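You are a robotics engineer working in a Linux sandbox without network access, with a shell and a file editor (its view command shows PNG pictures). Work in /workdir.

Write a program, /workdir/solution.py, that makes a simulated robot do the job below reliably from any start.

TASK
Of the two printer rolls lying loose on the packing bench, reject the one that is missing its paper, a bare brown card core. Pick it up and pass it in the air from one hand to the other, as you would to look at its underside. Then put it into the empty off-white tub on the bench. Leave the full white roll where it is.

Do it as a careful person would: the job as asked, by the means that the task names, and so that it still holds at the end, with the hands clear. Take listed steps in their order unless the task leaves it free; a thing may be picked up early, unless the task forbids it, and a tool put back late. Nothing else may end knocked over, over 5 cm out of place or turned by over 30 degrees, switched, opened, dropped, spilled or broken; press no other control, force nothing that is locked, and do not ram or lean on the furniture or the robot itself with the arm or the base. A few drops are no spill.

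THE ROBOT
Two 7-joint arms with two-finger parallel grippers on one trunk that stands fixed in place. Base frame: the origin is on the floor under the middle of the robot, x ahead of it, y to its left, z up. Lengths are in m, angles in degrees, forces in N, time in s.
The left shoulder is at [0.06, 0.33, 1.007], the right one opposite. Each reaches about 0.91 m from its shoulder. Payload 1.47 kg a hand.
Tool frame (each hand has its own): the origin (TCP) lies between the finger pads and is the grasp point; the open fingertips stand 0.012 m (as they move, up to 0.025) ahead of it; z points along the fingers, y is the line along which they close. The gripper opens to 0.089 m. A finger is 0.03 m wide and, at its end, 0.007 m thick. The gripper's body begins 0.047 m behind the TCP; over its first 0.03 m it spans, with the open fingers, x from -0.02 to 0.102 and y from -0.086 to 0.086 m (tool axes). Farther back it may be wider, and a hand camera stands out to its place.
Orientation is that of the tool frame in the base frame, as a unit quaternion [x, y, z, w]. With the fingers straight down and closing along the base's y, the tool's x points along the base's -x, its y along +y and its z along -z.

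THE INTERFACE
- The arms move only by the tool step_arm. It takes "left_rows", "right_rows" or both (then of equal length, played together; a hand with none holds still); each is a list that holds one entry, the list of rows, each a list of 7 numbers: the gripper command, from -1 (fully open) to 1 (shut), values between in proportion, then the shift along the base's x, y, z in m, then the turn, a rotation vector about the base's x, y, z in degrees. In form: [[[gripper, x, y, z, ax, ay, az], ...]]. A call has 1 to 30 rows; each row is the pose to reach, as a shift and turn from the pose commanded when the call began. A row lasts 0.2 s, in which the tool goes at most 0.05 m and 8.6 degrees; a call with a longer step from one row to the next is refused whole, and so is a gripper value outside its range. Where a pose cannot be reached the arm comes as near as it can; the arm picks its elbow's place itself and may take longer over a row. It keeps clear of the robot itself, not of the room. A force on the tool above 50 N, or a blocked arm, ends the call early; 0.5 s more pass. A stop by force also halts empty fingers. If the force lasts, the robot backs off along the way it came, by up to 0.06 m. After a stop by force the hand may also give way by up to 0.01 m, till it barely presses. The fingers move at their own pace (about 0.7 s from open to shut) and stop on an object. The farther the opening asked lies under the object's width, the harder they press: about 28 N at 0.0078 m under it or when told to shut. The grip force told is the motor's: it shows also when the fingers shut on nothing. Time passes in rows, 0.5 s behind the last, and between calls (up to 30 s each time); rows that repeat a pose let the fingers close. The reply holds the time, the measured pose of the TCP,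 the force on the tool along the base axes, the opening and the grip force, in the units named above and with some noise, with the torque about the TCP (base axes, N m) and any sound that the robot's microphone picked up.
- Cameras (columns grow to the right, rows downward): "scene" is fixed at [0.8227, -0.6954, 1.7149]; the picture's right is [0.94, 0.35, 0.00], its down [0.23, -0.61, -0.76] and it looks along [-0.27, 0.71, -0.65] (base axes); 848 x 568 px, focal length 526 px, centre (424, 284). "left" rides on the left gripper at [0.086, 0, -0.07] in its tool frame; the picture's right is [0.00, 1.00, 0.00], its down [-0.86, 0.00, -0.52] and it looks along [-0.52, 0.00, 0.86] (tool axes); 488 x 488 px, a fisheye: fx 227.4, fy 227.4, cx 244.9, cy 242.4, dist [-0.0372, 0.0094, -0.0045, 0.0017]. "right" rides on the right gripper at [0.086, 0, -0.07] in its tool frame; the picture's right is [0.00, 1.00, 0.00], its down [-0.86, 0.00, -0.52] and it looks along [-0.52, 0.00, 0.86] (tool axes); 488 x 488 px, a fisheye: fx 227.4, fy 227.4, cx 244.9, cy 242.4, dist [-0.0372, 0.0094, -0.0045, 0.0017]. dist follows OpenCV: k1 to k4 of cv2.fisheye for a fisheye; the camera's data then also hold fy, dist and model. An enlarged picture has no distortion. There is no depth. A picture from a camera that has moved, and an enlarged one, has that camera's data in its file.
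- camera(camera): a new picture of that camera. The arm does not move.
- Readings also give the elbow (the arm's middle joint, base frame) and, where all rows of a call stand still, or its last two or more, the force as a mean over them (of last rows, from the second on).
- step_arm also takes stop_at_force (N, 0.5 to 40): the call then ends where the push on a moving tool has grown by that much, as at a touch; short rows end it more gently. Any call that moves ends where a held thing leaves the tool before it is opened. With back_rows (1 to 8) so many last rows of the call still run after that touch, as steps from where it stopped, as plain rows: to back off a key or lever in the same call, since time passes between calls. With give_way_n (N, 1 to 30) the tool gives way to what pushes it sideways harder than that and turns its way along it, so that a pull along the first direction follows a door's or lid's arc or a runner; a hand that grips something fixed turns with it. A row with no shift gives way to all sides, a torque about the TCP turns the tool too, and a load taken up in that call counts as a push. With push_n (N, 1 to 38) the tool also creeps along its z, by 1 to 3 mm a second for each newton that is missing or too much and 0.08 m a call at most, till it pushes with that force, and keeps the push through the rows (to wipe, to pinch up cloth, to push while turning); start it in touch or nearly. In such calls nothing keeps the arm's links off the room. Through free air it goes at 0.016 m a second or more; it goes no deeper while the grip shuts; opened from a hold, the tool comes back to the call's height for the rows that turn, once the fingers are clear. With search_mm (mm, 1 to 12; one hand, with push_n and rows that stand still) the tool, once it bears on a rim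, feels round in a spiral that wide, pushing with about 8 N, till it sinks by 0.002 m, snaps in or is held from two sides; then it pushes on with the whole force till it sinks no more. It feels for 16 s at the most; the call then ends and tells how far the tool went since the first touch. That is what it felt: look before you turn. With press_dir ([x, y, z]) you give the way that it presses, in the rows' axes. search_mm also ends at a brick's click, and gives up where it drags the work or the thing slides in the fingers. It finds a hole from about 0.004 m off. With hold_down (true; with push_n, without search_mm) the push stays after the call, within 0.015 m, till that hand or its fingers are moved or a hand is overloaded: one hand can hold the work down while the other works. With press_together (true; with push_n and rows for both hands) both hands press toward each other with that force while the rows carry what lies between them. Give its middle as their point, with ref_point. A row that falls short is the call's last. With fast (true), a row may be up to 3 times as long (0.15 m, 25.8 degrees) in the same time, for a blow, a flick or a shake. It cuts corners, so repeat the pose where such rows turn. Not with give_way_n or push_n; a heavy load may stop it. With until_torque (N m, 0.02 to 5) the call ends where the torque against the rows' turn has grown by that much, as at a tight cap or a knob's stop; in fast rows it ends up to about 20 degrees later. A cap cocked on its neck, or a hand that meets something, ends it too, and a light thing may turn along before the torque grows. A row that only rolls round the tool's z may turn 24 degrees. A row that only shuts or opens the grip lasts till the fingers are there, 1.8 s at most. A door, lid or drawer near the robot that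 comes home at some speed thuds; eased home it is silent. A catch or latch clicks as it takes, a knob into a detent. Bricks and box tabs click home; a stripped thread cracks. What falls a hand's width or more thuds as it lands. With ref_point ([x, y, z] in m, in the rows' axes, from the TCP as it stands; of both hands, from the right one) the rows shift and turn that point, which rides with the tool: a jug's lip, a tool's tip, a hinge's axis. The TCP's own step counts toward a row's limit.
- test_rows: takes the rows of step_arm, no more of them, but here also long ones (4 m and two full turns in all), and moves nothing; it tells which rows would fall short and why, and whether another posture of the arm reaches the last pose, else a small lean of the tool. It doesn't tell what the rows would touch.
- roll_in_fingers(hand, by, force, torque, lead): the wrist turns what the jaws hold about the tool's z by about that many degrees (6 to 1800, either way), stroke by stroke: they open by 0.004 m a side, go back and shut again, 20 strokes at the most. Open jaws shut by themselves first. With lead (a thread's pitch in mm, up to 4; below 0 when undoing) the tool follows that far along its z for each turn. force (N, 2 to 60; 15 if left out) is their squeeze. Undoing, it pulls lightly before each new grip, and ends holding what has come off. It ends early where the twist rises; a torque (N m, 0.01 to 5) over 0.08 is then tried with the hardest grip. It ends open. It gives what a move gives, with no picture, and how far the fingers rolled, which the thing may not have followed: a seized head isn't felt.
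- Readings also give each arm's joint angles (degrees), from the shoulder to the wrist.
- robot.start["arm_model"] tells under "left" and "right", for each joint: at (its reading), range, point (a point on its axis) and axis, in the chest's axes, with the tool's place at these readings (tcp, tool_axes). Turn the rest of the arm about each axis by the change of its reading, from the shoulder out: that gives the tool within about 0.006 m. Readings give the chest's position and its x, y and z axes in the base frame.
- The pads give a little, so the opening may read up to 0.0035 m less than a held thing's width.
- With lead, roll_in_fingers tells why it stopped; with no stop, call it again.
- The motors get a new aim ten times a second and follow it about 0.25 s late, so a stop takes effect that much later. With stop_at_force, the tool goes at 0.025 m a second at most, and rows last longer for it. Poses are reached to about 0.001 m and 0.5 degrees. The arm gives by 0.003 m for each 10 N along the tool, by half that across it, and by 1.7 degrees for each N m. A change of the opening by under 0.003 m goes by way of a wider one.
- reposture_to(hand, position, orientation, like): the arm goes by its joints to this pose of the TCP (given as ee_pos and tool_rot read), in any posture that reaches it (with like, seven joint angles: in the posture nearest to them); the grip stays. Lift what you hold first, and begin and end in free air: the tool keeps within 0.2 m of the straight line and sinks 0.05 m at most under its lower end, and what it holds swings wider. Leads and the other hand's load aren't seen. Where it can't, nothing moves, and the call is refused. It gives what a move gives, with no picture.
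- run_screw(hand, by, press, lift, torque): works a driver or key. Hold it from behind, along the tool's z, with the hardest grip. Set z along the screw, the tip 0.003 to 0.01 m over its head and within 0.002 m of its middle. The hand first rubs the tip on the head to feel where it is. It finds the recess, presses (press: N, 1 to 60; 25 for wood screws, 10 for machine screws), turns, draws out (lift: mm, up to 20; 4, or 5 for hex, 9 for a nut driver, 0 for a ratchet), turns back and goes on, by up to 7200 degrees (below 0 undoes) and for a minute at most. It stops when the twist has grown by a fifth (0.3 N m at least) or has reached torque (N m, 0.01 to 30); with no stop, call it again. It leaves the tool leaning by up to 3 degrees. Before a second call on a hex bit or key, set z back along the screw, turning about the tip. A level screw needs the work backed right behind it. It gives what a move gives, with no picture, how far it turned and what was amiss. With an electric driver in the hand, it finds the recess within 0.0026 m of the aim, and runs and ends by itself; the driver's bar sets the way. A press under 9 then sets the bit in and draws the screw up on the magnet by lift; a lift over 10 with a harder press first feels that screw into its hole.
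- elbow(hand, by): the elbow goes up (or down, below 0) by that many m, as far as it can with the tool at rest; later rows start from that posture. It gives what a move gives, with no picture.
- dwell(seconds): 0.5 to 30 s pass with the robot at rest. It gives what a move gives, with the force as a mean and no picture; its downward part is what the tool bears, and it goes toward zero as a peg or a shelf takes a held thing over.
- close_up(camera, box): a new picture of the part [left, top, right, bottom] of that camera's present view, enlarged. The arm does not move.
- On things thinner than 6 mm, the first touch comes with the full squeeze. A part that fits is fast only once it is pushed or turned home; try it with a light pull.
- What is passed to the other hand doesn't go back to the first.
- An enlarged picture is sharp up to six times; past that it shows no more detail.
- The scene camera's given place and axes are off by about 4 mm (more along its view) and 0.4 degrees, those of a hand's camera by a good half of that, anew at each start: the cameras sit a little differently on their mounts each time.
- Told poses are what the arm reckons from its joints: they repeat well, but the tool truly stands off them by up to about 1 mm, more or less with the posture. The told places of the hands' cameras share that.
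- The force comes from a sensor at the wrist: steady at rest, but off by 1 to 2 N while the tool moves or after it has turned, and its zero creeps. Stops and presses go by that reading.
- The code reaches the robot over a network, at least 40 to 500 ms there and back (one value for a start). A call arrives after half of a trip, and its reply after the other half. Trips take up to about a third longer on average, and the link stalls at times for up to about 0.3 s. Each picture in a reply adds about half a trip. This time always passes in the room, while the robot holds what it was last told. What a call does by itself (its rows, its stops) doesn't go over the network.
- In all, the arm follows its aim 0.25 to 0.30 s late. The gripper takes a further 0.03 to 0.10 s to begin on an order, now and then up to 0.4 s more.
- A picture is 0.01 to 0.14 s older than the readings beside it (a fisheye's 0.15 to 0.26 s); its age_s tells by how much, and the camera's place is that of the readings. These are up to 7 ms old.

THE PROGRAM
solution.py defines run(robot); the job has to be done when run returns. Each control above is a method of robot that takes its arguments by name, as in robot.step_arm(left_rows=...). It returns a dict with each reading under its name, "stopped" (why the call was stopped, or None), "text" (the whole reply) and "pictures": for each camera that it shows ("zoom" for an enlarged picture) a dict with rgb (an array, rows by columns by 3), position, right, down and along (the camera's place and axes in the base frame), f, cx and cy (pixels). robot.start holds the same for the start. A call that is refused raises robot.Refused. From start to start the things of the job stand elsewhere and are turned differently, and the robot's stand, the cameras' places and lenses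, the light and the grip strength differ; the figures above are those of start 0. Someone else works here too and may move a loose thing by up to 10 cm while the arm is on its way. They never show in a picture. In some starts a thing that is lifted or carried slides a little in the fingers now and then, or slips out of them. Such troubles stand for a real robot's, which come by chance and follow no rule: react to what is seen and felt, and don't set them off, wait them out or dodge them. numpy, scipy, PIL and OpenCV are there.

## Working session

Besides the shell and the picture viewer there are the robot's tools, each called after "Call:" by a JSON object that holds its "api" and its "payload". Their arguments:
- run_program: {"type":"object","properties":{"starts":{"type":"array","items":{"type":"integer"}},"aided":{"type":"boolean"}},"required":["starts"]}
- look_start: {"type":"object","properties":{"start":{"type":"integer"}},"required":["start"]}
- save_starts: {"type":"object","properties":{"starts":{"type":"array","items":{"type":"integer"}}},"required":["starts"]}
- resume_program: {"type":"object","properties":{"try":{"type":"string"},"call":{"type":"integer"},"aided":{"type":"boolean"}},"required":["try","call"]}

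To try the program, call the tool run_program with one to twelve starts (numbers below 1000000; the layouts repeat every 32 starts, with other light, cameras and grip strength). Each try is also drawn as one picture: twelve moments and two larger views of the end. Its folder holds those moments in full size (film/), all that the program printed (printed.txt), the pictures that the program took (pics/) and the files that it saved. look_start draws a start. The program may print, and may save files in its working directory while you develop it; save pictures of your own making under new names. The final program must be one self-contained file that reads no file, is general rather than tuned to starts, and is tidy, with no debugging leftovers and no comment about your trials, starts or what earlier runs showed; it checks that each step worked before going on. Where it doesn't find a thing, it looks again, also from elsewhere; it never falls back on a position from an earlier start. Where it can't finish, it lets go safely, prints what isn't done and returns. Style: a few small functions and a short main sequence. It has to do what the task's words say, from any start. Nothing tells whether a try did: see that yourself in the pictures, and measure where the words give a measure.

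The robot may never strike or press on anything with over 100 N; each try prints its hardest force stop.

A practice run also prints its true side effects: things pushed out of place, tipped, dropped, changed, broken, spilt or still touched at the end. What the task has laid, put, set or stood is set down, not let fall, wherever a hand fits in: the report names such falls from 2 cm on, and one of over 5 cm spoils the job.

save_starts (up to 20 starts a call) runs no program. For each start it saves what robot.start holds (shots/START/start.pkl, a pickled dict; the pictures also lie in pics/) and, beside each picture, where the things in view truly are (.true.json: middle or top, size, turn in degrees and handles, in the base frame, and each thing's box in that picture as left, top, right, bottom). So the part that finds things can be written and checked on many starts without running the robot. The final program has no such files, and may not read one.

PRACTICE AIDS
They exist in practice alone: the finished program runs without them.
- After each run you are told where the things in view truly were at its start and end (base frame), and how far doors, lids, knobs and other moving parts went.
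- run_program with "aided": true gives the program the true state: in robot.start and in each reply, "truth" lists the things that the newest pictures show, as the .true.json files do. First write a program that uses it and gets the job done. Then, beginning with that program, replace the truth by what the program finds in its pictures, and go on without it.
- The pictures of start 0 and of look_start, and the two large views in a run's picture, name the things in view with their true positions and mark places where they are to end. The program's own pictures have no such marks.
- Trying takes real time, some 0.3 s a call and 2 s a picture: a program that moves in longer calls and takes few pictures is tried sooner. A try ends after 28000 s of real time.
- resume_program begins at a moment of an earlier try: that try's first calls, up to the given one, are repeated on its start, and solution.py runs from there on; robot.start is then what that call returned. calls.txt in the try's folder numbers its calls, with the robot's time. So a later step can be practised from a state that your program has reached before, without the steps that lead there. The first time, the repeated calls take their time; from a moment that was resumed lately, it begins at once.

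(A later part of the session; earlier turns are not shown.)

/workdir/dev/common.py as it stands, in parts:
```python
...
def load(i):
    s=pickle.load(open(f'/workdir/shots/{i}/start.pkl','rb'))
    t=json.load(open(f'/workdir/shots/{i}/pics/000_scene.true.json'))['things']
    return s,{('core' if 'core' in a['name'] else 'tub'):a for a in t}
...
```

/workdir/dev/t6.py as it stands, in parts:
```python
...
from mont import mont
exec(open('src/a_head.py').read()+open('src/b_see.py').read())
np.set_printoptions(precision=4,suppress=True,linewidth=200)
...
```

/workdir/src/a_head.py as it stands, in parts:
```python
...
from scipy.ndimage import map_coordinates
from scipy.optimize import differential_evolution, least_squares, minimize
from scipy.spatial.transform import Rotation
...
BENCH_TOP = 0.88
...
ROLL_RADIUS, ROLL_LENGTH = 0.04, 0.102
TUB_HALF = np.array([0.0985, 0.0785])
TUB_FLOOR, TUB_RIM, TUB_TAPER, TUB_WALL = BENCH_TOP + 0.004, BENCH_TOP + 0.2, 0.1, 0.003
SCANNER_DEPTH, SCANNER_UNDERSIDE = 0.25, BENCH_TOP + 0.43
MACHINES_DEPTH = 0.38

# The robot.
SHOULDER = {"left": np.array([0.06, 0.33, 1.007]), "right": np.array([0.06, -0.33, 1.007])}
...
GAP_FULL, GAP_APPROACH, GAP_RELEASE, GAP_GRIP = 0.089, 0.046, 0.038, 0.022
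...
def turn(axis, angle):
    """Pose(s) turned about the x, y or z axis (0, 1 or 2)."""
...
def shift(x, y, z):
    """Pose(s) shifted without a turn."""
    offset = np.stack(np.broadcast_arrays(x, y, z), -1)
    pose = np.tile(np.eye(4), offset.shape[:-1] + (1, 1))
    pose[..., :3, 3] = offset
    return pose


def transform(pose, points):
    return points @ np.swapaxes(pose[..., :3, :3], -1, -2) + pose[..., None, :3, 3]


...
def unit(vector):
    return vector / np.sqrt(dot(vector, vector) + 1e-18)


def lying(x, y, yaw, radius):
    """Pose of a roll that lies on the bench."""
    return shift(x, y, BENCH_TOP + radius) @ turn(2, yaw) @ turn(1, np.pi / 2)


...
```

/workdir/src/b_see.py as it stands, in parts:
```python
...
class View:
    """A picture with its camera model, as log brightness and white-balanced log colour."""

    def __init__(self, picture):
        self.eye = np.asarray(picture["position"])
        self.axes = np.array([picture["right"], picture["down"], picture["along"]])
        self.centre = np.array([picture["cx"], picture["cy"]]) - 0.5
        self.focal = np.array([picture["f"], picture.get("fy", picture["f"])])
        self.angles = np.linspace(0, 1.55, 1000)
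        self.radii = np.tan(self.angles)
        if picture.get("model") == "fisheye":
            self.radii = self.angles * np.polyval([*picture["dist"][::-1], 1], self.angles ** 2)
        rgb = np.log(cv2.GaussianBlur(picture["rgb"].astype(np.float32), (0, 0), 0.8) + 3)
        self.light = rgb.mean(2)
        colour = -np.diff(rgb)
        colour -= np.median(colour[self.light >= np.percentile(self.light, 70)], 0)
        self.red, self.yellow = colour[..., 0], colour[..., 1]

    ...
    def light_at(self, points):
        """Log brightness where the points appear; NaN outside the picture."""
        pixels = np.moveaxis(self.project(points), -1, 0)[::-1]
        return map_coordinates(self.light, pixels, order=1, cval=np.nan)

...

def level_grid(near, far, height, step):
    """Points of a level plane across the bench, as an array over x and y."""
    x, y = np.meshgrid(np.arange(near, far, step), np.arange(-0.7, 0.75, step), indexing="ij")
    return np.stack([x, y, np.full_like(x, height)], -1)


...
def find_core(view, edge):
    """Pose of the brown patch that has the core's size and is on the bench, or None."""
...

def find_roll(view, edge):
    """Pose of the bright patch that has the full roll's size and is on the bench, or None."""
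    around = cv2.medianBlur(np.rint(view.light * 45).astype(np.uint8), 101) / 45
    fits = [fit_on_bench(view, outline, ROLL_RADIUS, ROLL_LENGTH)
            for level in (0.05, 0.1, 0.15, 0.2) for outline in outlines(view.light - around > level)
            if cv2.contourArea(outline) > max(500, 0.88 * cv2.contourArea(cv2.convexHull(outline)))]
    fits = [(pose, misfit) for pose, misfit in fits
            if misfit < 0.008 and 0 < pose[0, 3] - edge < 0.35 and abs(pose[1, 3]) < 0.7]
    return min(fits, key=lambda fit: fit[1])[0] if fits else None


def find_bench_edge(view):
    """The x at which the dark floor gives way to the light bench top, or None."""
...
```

View /workdir/dev/a.png

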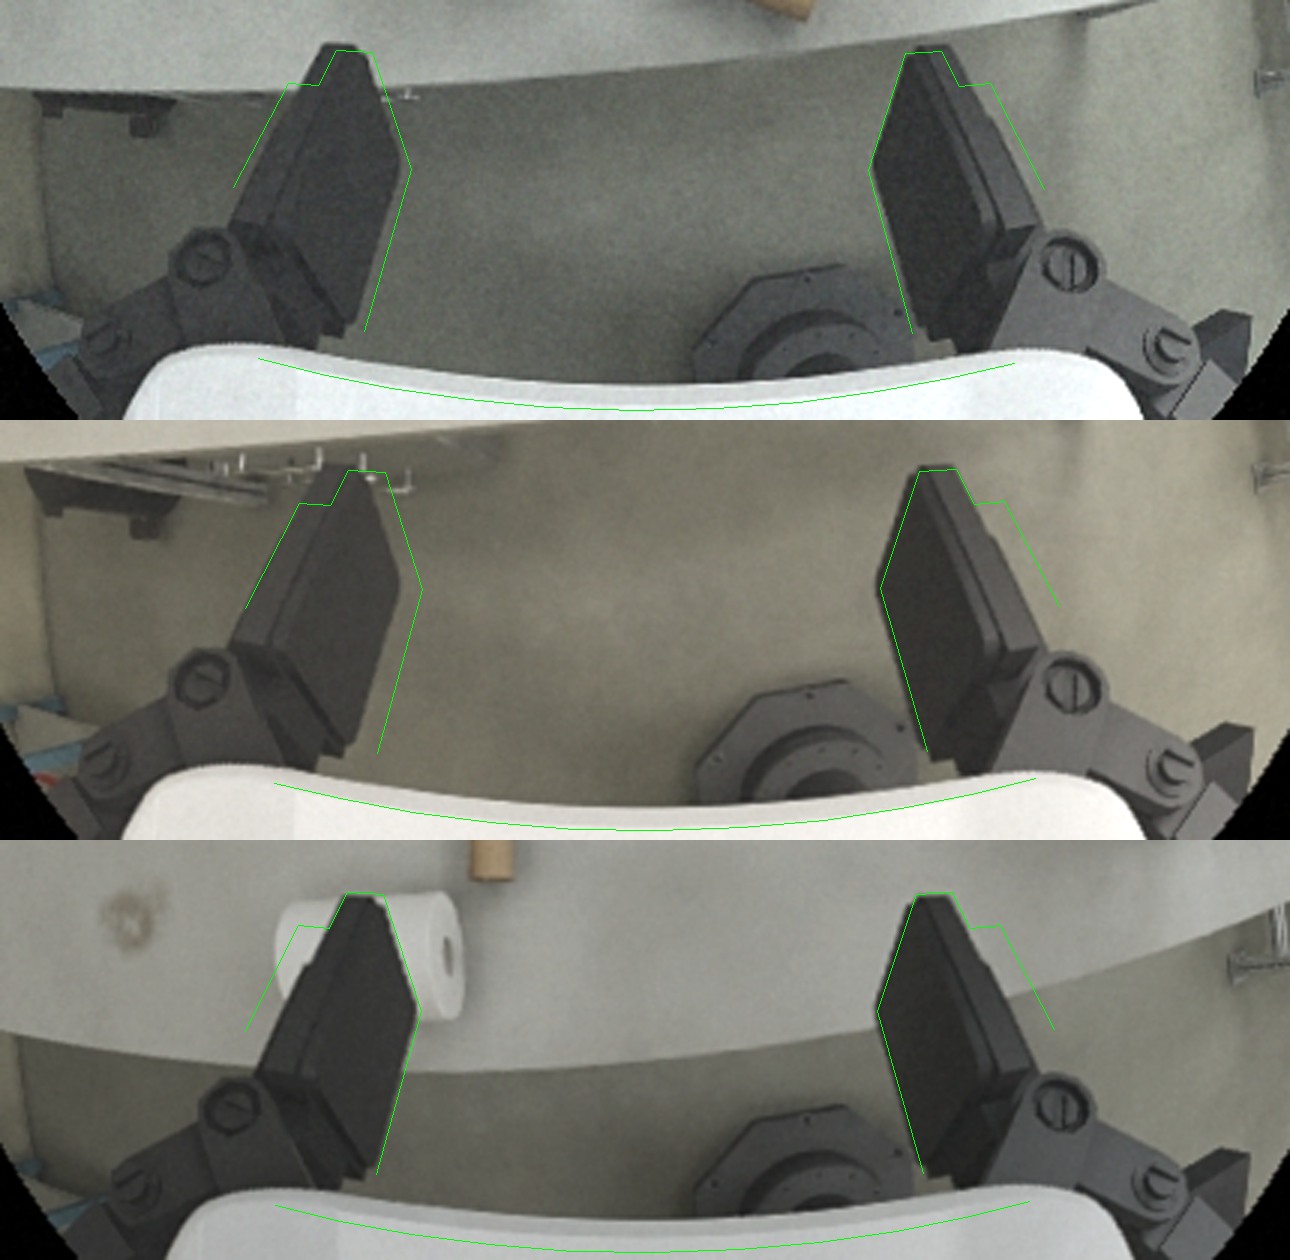

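```bash
cd /workdir; python3 - <<'E'
s=open('src/b_see.py').read()
i=s.index("def find_roll")
s=s[:i]+'''def find_bench_edge(views):
    """The x at which the dark floor gives way to the light bench top, or None."""
    grid = level_grid(0.4, 0.85, BENCH_TOP)
    light = np.array([view.light_at(grid) for view in views])
    rise = np.tanh(np.nan_to_num(light[:, 3:] - light[:, :-3]) / 0.2).mean((0, 2))
    DBG['rise']=rise.max(),rise[abs(np.arange(len(rise))-rise.argmax())>4].max()
    return grid[rise.argmax(), 0, 0] + 1.5 * GRID_STEP if rise.max() > 0.2 else None


def rectangle(half):
    """Points along the four sides of a level rectangle, and the sides' outward normals."""
    normals = np.array([[1.0, 0, 0], [0, 1, 0], [-1, 0, 0], [0, -1, 0]])[:, None]
    along = np.linspace(-0.85, 0.85, 18)[:, None] * np.roll(normals, 1, 0)
    return (normals + along) * [*half, 0], normals


def likely_rectangles(views, edge, half, height):
    """The few places (x, y, yaw) over the bench where edges at this height form such a rectangle."""
    pad = int(np.hypot(*half) / GRID_STEP) + 2
    grid = level_grid(edge - pad * GRID_STEP, edge + MACHINES_DEPTH + pad * GRID_STEP, height)
    slopes = np.nan_to_num([np.stack(np.gradient(view.light_at(grid)), -1) for view in views])
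    yaws, votes = np.radians(np.arange(0, 180, 3)), []
    for rotation in turn(2, yaws):
        steep = abs(slopes @ rotation[:2, :2])
        edges = np.tanh(np.maximum(steep - 2 * steep[..., ::-1], 0) / 0.04).mean(0)
        cells = np.rint(transform(rotation, rectangle(half)[0]) / GRID_STEP).astype(int)
        votes.append(sum(np.sqrt(sum(edges[pad + i:i - pad, pad + j:j - pad, k % 2] for i, j, _ in side))
                         for k, side in enumerate(cells)))
    best = np.max(votes, 0)
    peaks = best == cv2.dilate(best, np.ones((7, 7)))
    places = np.c_[grid[pad:-pad, pad:-pad][peaks][:, :2], yaws[np.argmax(votes, 0)[peaks]]]
    return places[np.argsort(-best[peaks])[:5]]


def refine(score, view, place, reach=0.015):
    """The place (x, y, yaw) near the given one that scores best in this view, and that score."""
    span = np.array([reach, reach, 0.1])
    place, cost = search(lambda places: -score(view, places), place - span, place + span, 45, 25)
    return place, -cost


def tub_score(view, places):
    """From 0 to 1, how clearly the view shows the thin rim of a tub at each of the places."""
    points, normals = rectangle(TUB_HALF)
    poses = shift(*places.T[:2], TUB_RIM) @ turn(2, places[:, 2])
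    inner, rim, outer = (view.light_at(transform(poses[:, None], points + offset * normals))
                         for offset in (-0.004, 0, 0.004))
    rise = np.tanh(np.nan_to_num([rim - inner, rim - outer]) / 0.2)
    sides = np.maximum(rise, 0.3 * rise).mean((0, 3))
    return np.sqrt(np.maximum(sides, 0)).mean(1) ** 2


def roll_score(view, places):
    """From 0 to 1, how clearly a white roll at each of the places stands out in the view."""
    poses = lying(*places.T, ROLL_RADIUS)
    middle, axis = poses[:, None, :3, 3], poses[:, None, :3, 2]
    side = unit(np.cross(view.eye - middle, axis))
    spread = np.linspace(-0.85, 0.85, 14)[:, None]
    arc = middle + ROLL_RADIUS * (spread * side + np.sqrt(1 - spread ** 2) * np.cross(axis, side))
    line = middle + spread * axis * ROLL_LENGTH / 2
    rises = []
    for base, outward, size in ((arc, axis, ROLL_LENGTH / 2), (line, side, ROLL_RADIUS)):
        for sign in (1, -1):
            inner, outer = (view.light_at(base + sign * outward * (size + offset))
                            for offset in (-0.004, 0.004))
            rises.append(np.tanh(np.nan_to_num(inner - outer) / 0.2).mean(1))
    return np.sqrt(np.maximum(rises, 0)).mean(0) ** 2


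def find_roll(view, edge):
    """Place (x, y, yaw) of the full white roll, or None."""
    guesses = likely_rectangles([view], edge, (ROLL_LENGTH / 2, ROLL_RADIUS), BENCH_TOP + 0.05)
    fits = sorted((refine(roll_score, view, guess, 0.025) for guess in guesses), key=lambda fit: -fit[1])
    DBG['roll']=[f[1] for f in fits if f is fits[0] or np.hypot(*(f[0]-fits[0][0])[:2])>0.02][:2]
    place, score = fits[0]
    return place if score > 0.1 else None


def find_tub(views, edge):
    """Place (x, y, yaw) of the tub as the first view shows it, if the others agree; else None."""
    fits = [[refine(tub_score, view, guess) for view in views]
            for guess in likely_rectangles(views, edge, TUB_HALF, TUB_RIM)]
    scores = [np.mean([score for _, score in fit]) for fit in fits]
    DBG['tub']=sorted(scores)[::-1][:3]; DBG['fit']=fits[np.argmax(scores)]
    return fits[np.argmax(scores)][0][0] if max(scores) > 0.2 else None


def camera_offset(view, tool):
    """How far a hand's camera sits off its told place (tool axes), judged by its open hand."""
    half, tip = GAP_FULL / 2, 0.012
    edges = [((-0.015, half, -0.022), (-0.015, half, 0.008), (0, -1, 0)),
             ((-0.011, half, tip), (0.011, half, tip), (0, -1, 0)),
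             ((0.015, half + 0.007, 0.002), (0.015, half + 0.007, 0.009), (0, 1, 0)),
             ((0.02, 0.0, BODYZ), (0.02, 0.038, BODYZ), (0, 0, -1))]
    points = np.concatenate([np.linspace(start, end, 12) for start, end, _ in edges])
    to_light = 0.0007 * np.repeat([direction for _, _, direction in edges], 12, 0)
    points, to_light = (np.r_[part, part * [1, -1, 1]] for part in (points, to_light))

    def blur(offsets):
        dark, light = (view.light_at(transform(tool, points + step - offsets[:, None]))
                       for step in (-to_light, to_light))
        return np.tanh((dark - light) / 0.4).mean(1)

    return search(blur, [-0.008] * 3, [0.008] * 3, 120, 30)[0]


'''
s=s.replace("def level_grid(near, far, height, step):","def level_grid(near, far, height):").replace("np.arange(near, far, step), np.arange(-0.7, 0.75, step)","np.arange(near, far, GRID_STEP), np.arange(-0.7, 0.75, GRID_STEP)")
s=s.replace("def __init__(self, picture):","def __init__(self, picture, offset=0.0):").replace('np.asarray(picture["position"])','np.asarray(picture["position"]) + offset')
open('src/b_see.py','w').write(s)
s=open('src/a_head.py').read()
s=s.replace("MACHINES_DEPTH = 0.38\n","MACHINES_DEPTH = 0.38\nGRID_STEP = 0.005\n").replace("import differential_evolution, least_squares, minimize","import least_squares")
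s+='''def search(cost, low, high, size, rounds):
    """Differential evolution within bounds; cost rates many rows at once. Gives row and cost."""
    random = np.random.default_rng(0)
    rows = random.uniform(low, high, (size, len(low)))
    costs = cost(rows)
    for _ in range(rounds):
        good = rows[random.choice(np.argsort(costs)[:size // 5], size)]
        step = good - rows + random.permutation(rows) - random.permutation(rows)
        step *= random.uniform(0.3, 0.9, (size, 1)) * (random.random(rows.shape) < 0.9)
        trials = np.clip(rows + step, low, high)
        trial_costs = cost(trials)
        better = trial_costs <= costs
        rows[better], costs[better] = trials[better], trial_costs[better]
    return rows[costs.argmin()], costs.min()


'''
open('src/a_head.py','w').write(s)
E
cat > dev/t4.py <<'E'
import glob,pickle,time,re
DBG={};BODYZ=-0.0445
exec(open('src/a_head.py').read()+open('src/b_see.py').read())
np.set_printoptions(precision=2,suppress=True,linewidth=200)
def err(p,t):
    if p is None: return np.full(3,np.nan)
    if p.ndim==2: p=np.r_[p[:2,3],np.arctan2(p[1,2],p[0,2])]
    return np.r_[1000*(p[:2]-t['centre'][:2]),(np.degrees(p[2])-t['yaw']+90)%180-90]
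def C(p):
    m=shift(*p['position']);m[:3,:3]=np.c_[p['right'],p['down'],p['along']];return m
W={};A={}
for d in sorted(glob.glob('runs/00[78]_*'),key=lambda s:int(s.split('start')[1])):
    i=int(d.split('start')[1]); s=pickle.load(open(f'shots/{i}/start.pkl','rb'))
    o=pickle.load(open(d+'/out.pkl','rb')); P=[list(r['pictures'].values())[0] for r in o]; V=[View(p) for p in P]; R={}
    for h,ks in (('left',(1,3)),('right',(2,))):
        T=shift(*s[h+'_ee_pos']);T[:3,:3]=Rotation.from_quat(s[h+'_tool_rot']).as_matrix(); M=np.linalg.inv(C(s['pictures'][h]))@T
        off0=camera_offset(View(s['pictures'][h]),T); off=camera_offset(V[ks[0]],C(P[ks[0]])@M); R['off'+h]=off*1000; R['doff'+h]=(off-off0)*1000
        for k in ks: V[k]=View(P[k],(C(P[k])@M)[:3,:3]@off)
    T={t['name']:t for r in o for t in r['truth']}; c,u,r=T['spent card core'],T['white tub'],T['paper roll']
    et=T['print button']['centre'][0]-0.434
    e0=find_bench_edge([View(p) for p in s['pictures'].values()]); R['e0']=np.r_[(e0 or 0)-et,DBG['rise']]
    t0=time.time(); e=find_bench_edge(V[:3]); R['e']=np.r_[e-et,DBG['rise']]
    tub=find_tub([V[2],V[0]],e); rl=find_roll(V[1],e)
    W[i]=(et,c,u,r)
    for k in (0,1,3): R['core%d'%k]=err(find_core(V[k],e),c)
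    R['roll']=np.r_[err(rl,r),DBG['roll']]; R['tub']=np.r_[err(tub,u),DBG['tub'],[f[1] for f in DBG['fit']]]; R['t']=np.r_[time.time()-t0]
    if not abs(R['roll'][:3]).max()<7 or not abs(R['tub'][:3]).max()<5: print(i,R['roll'],R['tub'])
    for k in R: A.setdefault(k,[]).append(R[k])
for k,a in A.items(): print(k,'mean',np.mean(a,0),'sd',np.std(a,0),'min',np.min(a,0),'max',np.max(a,0))
pickle.dump(W,open('dev/worlds.pkl','wb'))
E
OMP_NUM_THREADS=1 python3 dev/t4.py
```

```text
1 [-16.83 -63.86 -87.51   0.46   0.26] [0.09 0.26 0.06 0.54 0.17 0.14 0.58 0.51]
4 [-14.54 -17.81 -89.48   0.67   0.55] [-1.34  1.08  0.12  0.55  0.16  0.15  0.48  0.62]
5 [-7.4  -6.    2.    0.8   0.35] [ 0.02 -2.91 -0.43  0.58  0.2   0.18  0.44  0.72]
7 [  224.61 -1088.51   -85.96     0.31     0.21] [ 0.47 -1.62 -0.21  0.58  0.18  0.16  0.41  0.74]
17 [ -94.13 -245.85   80.1     0.37    0.35] [0.67 0.97 0.22 0.51 0.17 0.14 0.5  0.53]
offleft mean [0.09 0.23 0.43] sd [2.43 1.46 2.84] min [-4.32 -3.01 -4.54] max [5.35 3.38 7.11]
doffleft mean [ 0.06 -0.01  0.04] sd [0.1  0.06 0.47] min [-0.17 -0.12 -1.39] max [0.26 0.13 0.88]
offright mean [-0.79 -0.58  1.66] sd [1.57 1.34 1.7 ] min [-3.39 -3.13 -0.74] max [1.85 2.21 6.22]
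doffright mean [-0.05 -0.02 -0.35] sd [0.13 0.07 0.66] min [-0.29 -0.12 -1.48] max [0.33 0.17 1.07]
e0 mean [-0.    0.79  0.11] sd [0.   0.09 0.05] min [-0.01  0.59  0.06] max [0.   0.91 0.34]
e mean [0.   0.76 0.11] sd [0.   0.13 0.03] min [-0.    0.33  0.06] max [0.   0.92 0.2 ]
core0 mean [-1.2   0.1  -0.12] sd [4.69 5.06 0.63] min [-10.99  -9.72  -1.17] max [6.44 9.96 1.13]
core1 mean [ 1.51  0.01 -0.19] sd [2.75 2.64 0.52] min [-6.24 -3.88 -1.08] max [5.66 5.71 0.81]
core3 mean [ 0.98 -0.2   0.03] sd [2.33 1.75 0.39] min [-5.02 -2.61 -0.9 ] max [4.33 3.37 0.83]
roll mean [  4.85 -61.1   -5.86   0.71   0.31] sd [ 49.76 219.88  34.62   0.14   0.12] min [  -94.13 -1088.51   -89.48     0.31     0.11] max [224.61   4.4   80.1    0.89   0.55]
tub mean [-0.12 -0.67  0.1   0.56  0.19  0.16  0.5   0.63] sd [1.47 1.96 0.31 0.05 0.04 0.03 0.09 0.08] min [-3.05 -4.14 -0.76  0.43  0.13  0.12  0.29  0.47] max [3.1  3.96 0.61 0.66 0.28 0.24 0.64 0.74]
t mean [0.97] sd [0.19] min [0.84] max [1.56]
```

```bash
cd /workdir; cat > dev/t7.py <<'E'
exec(open('dev/t4.py').read().split('W={}')[0])
np.set_printoptions(precision=1,suppress=True,linewidth=200)
for d in sorted(glob.glob('runs/00[78]_*'),key=lambda s:int(s.split('start')[1])):
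    i=int(d.split('start')[1]); s=pickle.load(open(f'shots/{i}/start.pkl','rb'))
    o=pickle.load(open(d+'/out.pkl','rb')); P=[list(r['pictures'].values())[0] for r in o]; h='left'
    T=shift(*s[h+'_ee_pos']);T[:3,:3]=Rotation.from_quat(s[h+'_tool_rot']).as_matrix(); M=np.linalg.inv(C(s['pictures'][h]))@T
    import json
    j=json.load(open(d+'/pics/000_left.json'))
    off=camera_offset(View(P[1]),C(P[1])@M)
    c=[t for t in o[0]['truth'] if 'core' in t['name']][0]; w=(C(P[3])@M)[:3,:3]@off
    print(i,1000*(np.linalg.inv(M)[:3,3]-[.086,0,-.07]),1000*(j['position']-s['pictures'][h]['position']),'off',off*1000,'raw',err(find_core(View(P[3]),.5),c),'cal',err(find_core(View(P[3],w),.5),c))
E
OMP_NUM_THREADS=1 python3 dev/t7.py
```

```text
0 [-1.6 -0.3  0.2] [0. 0. 0.] off [ 1.2  0.9 -1.8] raw [ 3.   0.4 -0. ] cal [ 3.2 -0.7 -0. ]
1 [-0.7 -1.1  0.4] [0. 0. 0.] off [ 0.5  0.7 -1.2] raw [ 0.2 -0.2  0.3] cal [ 0.2 -1.1  0.3]
2 [-1.   1.2  0.1] [0. 0. 0.] off [-3.4  0.5  1.3] raw [ 4.6  1.8 -0.3] cal [ 2.   1.9 -0.3]
3 [1.  0.8 0.4] [0. 0. 0.] off [-2.  -3.   2.7] raw [-2.6 -0.8 -0.4] cal [-2.4  2.5 -0.3]
4 [-2.1 -0.3  0.2] [0. 0. 0.] off [ 5.4 -1.3 -3.7] raw [ 0.4  0.  -0.4] cal [ 3.3  0.6 -0.3]
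5 [ 1.1 -0.9  0.2] [0. 0. 0.] off [-4.3 -0.4 -0.4] raw [-1.1 -2.8  0.3] cal [-5.  -1.9  0.3]
6 [-1.9  0.1 -0. ] [0. 0. 0.] off [ 2.8  0.9 -1.5] raw [0.8 0.9 0.1] cal [ 2.3 -0.4  0.1]
7 [-1.9 -0.8  0.4] [0. 0. 0.] off [ 1.   0.8 -1.8] raw [ 4.2 -0.4 -0.7] cal [ 4.3 -1.2 -0.9]
8 [-2.1 -0.2  0.4] [0. 0. 0.] off [-0.1 -1.1  1.2] raw [ 2.4 -1.7  0.1] cal [ 3.1 -0.7  0.1]
9 [ 0.4 -1.   0.2] [0. 0. 0.] off [-2.5  1.7  4.2] raw [-1.7 -1.2  0.3] cal [-2.3 -2.6  0.3]
10 [-1.5 -1.1  0.4] [0. 0. 0.] off [-3.4  2.8  1.4] raw [4.7 0.7 0.2] cal [ 2.  -1.6  0.2]
11 [-2.   0.8  0.3] [0. 0. 0.] off [ 3.2  0.3 -4.5] raw [2.4 2.2 0. ] cal [3.  1.6 0. ]
12 [-1.3 -1.4  0.7] [0. 0. 0.] off [ 0.8  3.4 -3.7] raw [ 1.5  1.1 -0.1] cal [-0.3 -2.1 -0.1]
13 [-1.2 -0.6 -0.1] [0. 0. 0.] off [3.3 0.4 1.5] raw [-1.7  0.2  0.1] cal [ 1.7 -1.   0.1]
14 [-1.6 -0.2  0.2] [0. 0. 0.] off [-2.6  1.2  7.1] raw [ 0.6  2.1 -0.6] cal [ 1.8  1.1 -0.7]
15 [-0.   1.6  0.1] [0. 0. 0.] off [-2.2 -0.   4.7] raw [-0.5  2.8 -0.1] cal [-0.1  3.  -0. ]
16 [-1.6 -0.7 -0. ] [0. 0. 0.] off [-0.2  0.2  3.1] raw [ 1.1 -2.   0.2] cal [ 2.4 -2.2  0.2]
17 [-1.3 -0.3  0.2] [0. 0. 0.] off [ 0.7  1.  -0.5] raw [2.1 1.2 0.6] cal [2.1 0.1 0.6]
18 [-1.5 -0.4  0.4] [0. 0. 0.] off [-2.  -2.4  2.3] raw [ 1.  -3.7  0.8] cal [ 0.6 -1.   0.8]
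19 [0.6 0.1 0.2] [0. 0. 0.] off [ 1.3  1.  -2.6] raw [-2.3  1.8 -0.4] cal [-2.5  0.7 -0.5]
20 [-1.7 -0.7  0.2] [0. 0. 0.] off [ 2.8 -2.2 -1. ] raw [ 0.7 -3.3  0.1] cal [ 3.1 -1.8  0.1]
21 [ 0.4 -1.3  0.5] [0. 0. 0.] off [ 1.4  0.1 -0.8] raw [-3.3 -2.3  0.7] cal [-2.5 -2.6  0.7]
22 [-1.8  0.1  0.2] [0. 0. 0.] off [1.1 0.7 1. ] raw [0.8 2.2 0. ] cal [ 2.   1.2 -0. ]
23 [-1.2  1.7  0.4] [0. 0. 0.] off [-0.4 -0.8  3.3] raw [0.2 2.8 0.1] cal [1.6 3.4 0. ]
```

```bash
cd /workdir; cat > dev/t7.py <<'E'
exec(open('dev/t4.py').read().split('W={}')[0])
np.set_printoptions(precision=1,suppress=True,linewidth=200)
A=[]
for d in sorted(glob.glob('runs/00[78]_*'),key=lambda s:int(s.split('start')[1])):
    i=int(d.split('start')[1]); s=pickle.load(open(f'shots/{i}/start.pkl','rb'))
    o=pickle.load(open(d+'/out.pkl','rb')); P=[list(r['pictures'].values())[0] for r in o]; V={}; a=[]
    for h,ks in (('left',(1,3)),('right',(2,))):
        T=shift(*s[h+'_ee_pos']);T[:3,:3]=Rotation.from_quat(s[h+'_tool_rot']).as_matrix()
        dl=s['pictures'][h]['position']-(T@[.086,0,-.07,1])[:3]
        for p in [s['pictures'][h]]+[P[k] for k in ks]: p['position']=p['position']-dl
        M=np.linalg.inv(C(s['pictures'][h]))@T
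        off=camera_offset(View(P[ks[0]]),C(P[ks[0]])@M); a+=[*(dl*1000),*(off*1000)]
        for k in ks: V[k]=View(P[k],(C(P[k])@M)[:3,:3]@off)
    c,u=o[0]['truth'][:2]
    A.append([*a,*err(find_core(V[3],.5),c),*err(find_tub([V[2]],.5),u)])
print(np.mean(A,0),np.std(A,0),np.abs(A).max(0),sep='\n')
print(np.array(A)[:6])
s=pickle.load(open(f'shots/0/start.pkl','rb'));h='right'
r=pickle.load(open('runs/004_start0/out.pkl','rb'))[-1][0]
T=shift(*r[h+'_ee_pos']);T[:3,:3]=Rotation.from_quat(r[h+'_tool_rot']).as_matrix()
print(1000*(np.array([0.6511,-0.0614,1.3584])-(T@[.086,0,-.07,1])[:3]))
E
OMP_NUM_THREADS=1 python3 dev/t7.py
```

```text
[ 1.  -0.2 -0.3 -0.9  0.   0.7  0.3  0.4  1.  -1.1 -0.2  0.6 -0.8  0.3  0.   nan  nan  nan]
[1.  0.9 0.2 2.2 1.4 2.8 0.5 0.5 0.2 1.5 1.3 1.7 0.8 0.6 0.4 nan nan nan]
[2.1 1.7 0.7 4.9 2.8 7.3 1.2 1.  1.4 3.8 3.1 5.2 2.7 1.6 0.8 nan nan nan]
[[ 1.6 -0.3 -0.2 -0.4  0.6 -1.5 -0.3  0.6  1.1  1.5  1.3 -0.5  0.3  0.1 -0.  -1.6 -2.9  0.4]
 [ 0.7 -1.1 -0.4 -0.2 -0.4 -0.8  1.   0.3  0.9 -1.2 -0.8  1.5 -1.1  1.1  0.3  nan  nan  nan]
 [ 1.   1.2 -0.1 -4.5  1.7  1.5 -0.4 -0.2  0.8 -0.7  0.4 -0.1 -0.1 -0.3 -0.3  0.9 -3.8  0.2]
 [-1.   0.8 -0.4 -1.  -2.2  3.1  0.2 -0.5  1.  -1.9 -1.9  0.2 -0.5  0.6 -0.3  1.3 -1.5  0.4]
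 [ 2.1 -0.3 -0.2  3.3 -1.6 -3.5  0.3  0.9  1.3 -1.7  3.1  1.4 -0.4  1.6 -0.3 -2.9 -1.   0.1]
 [-1.1 -0.9 -0.2 -3.2 -1.3 -0.2  1.2 -0.4  1.  -2.4 -0.   1.8 -2.7 -0.2  0.3 -3.7 -3.1 -0.3]]
[-0.6  0.4  0.5]
```

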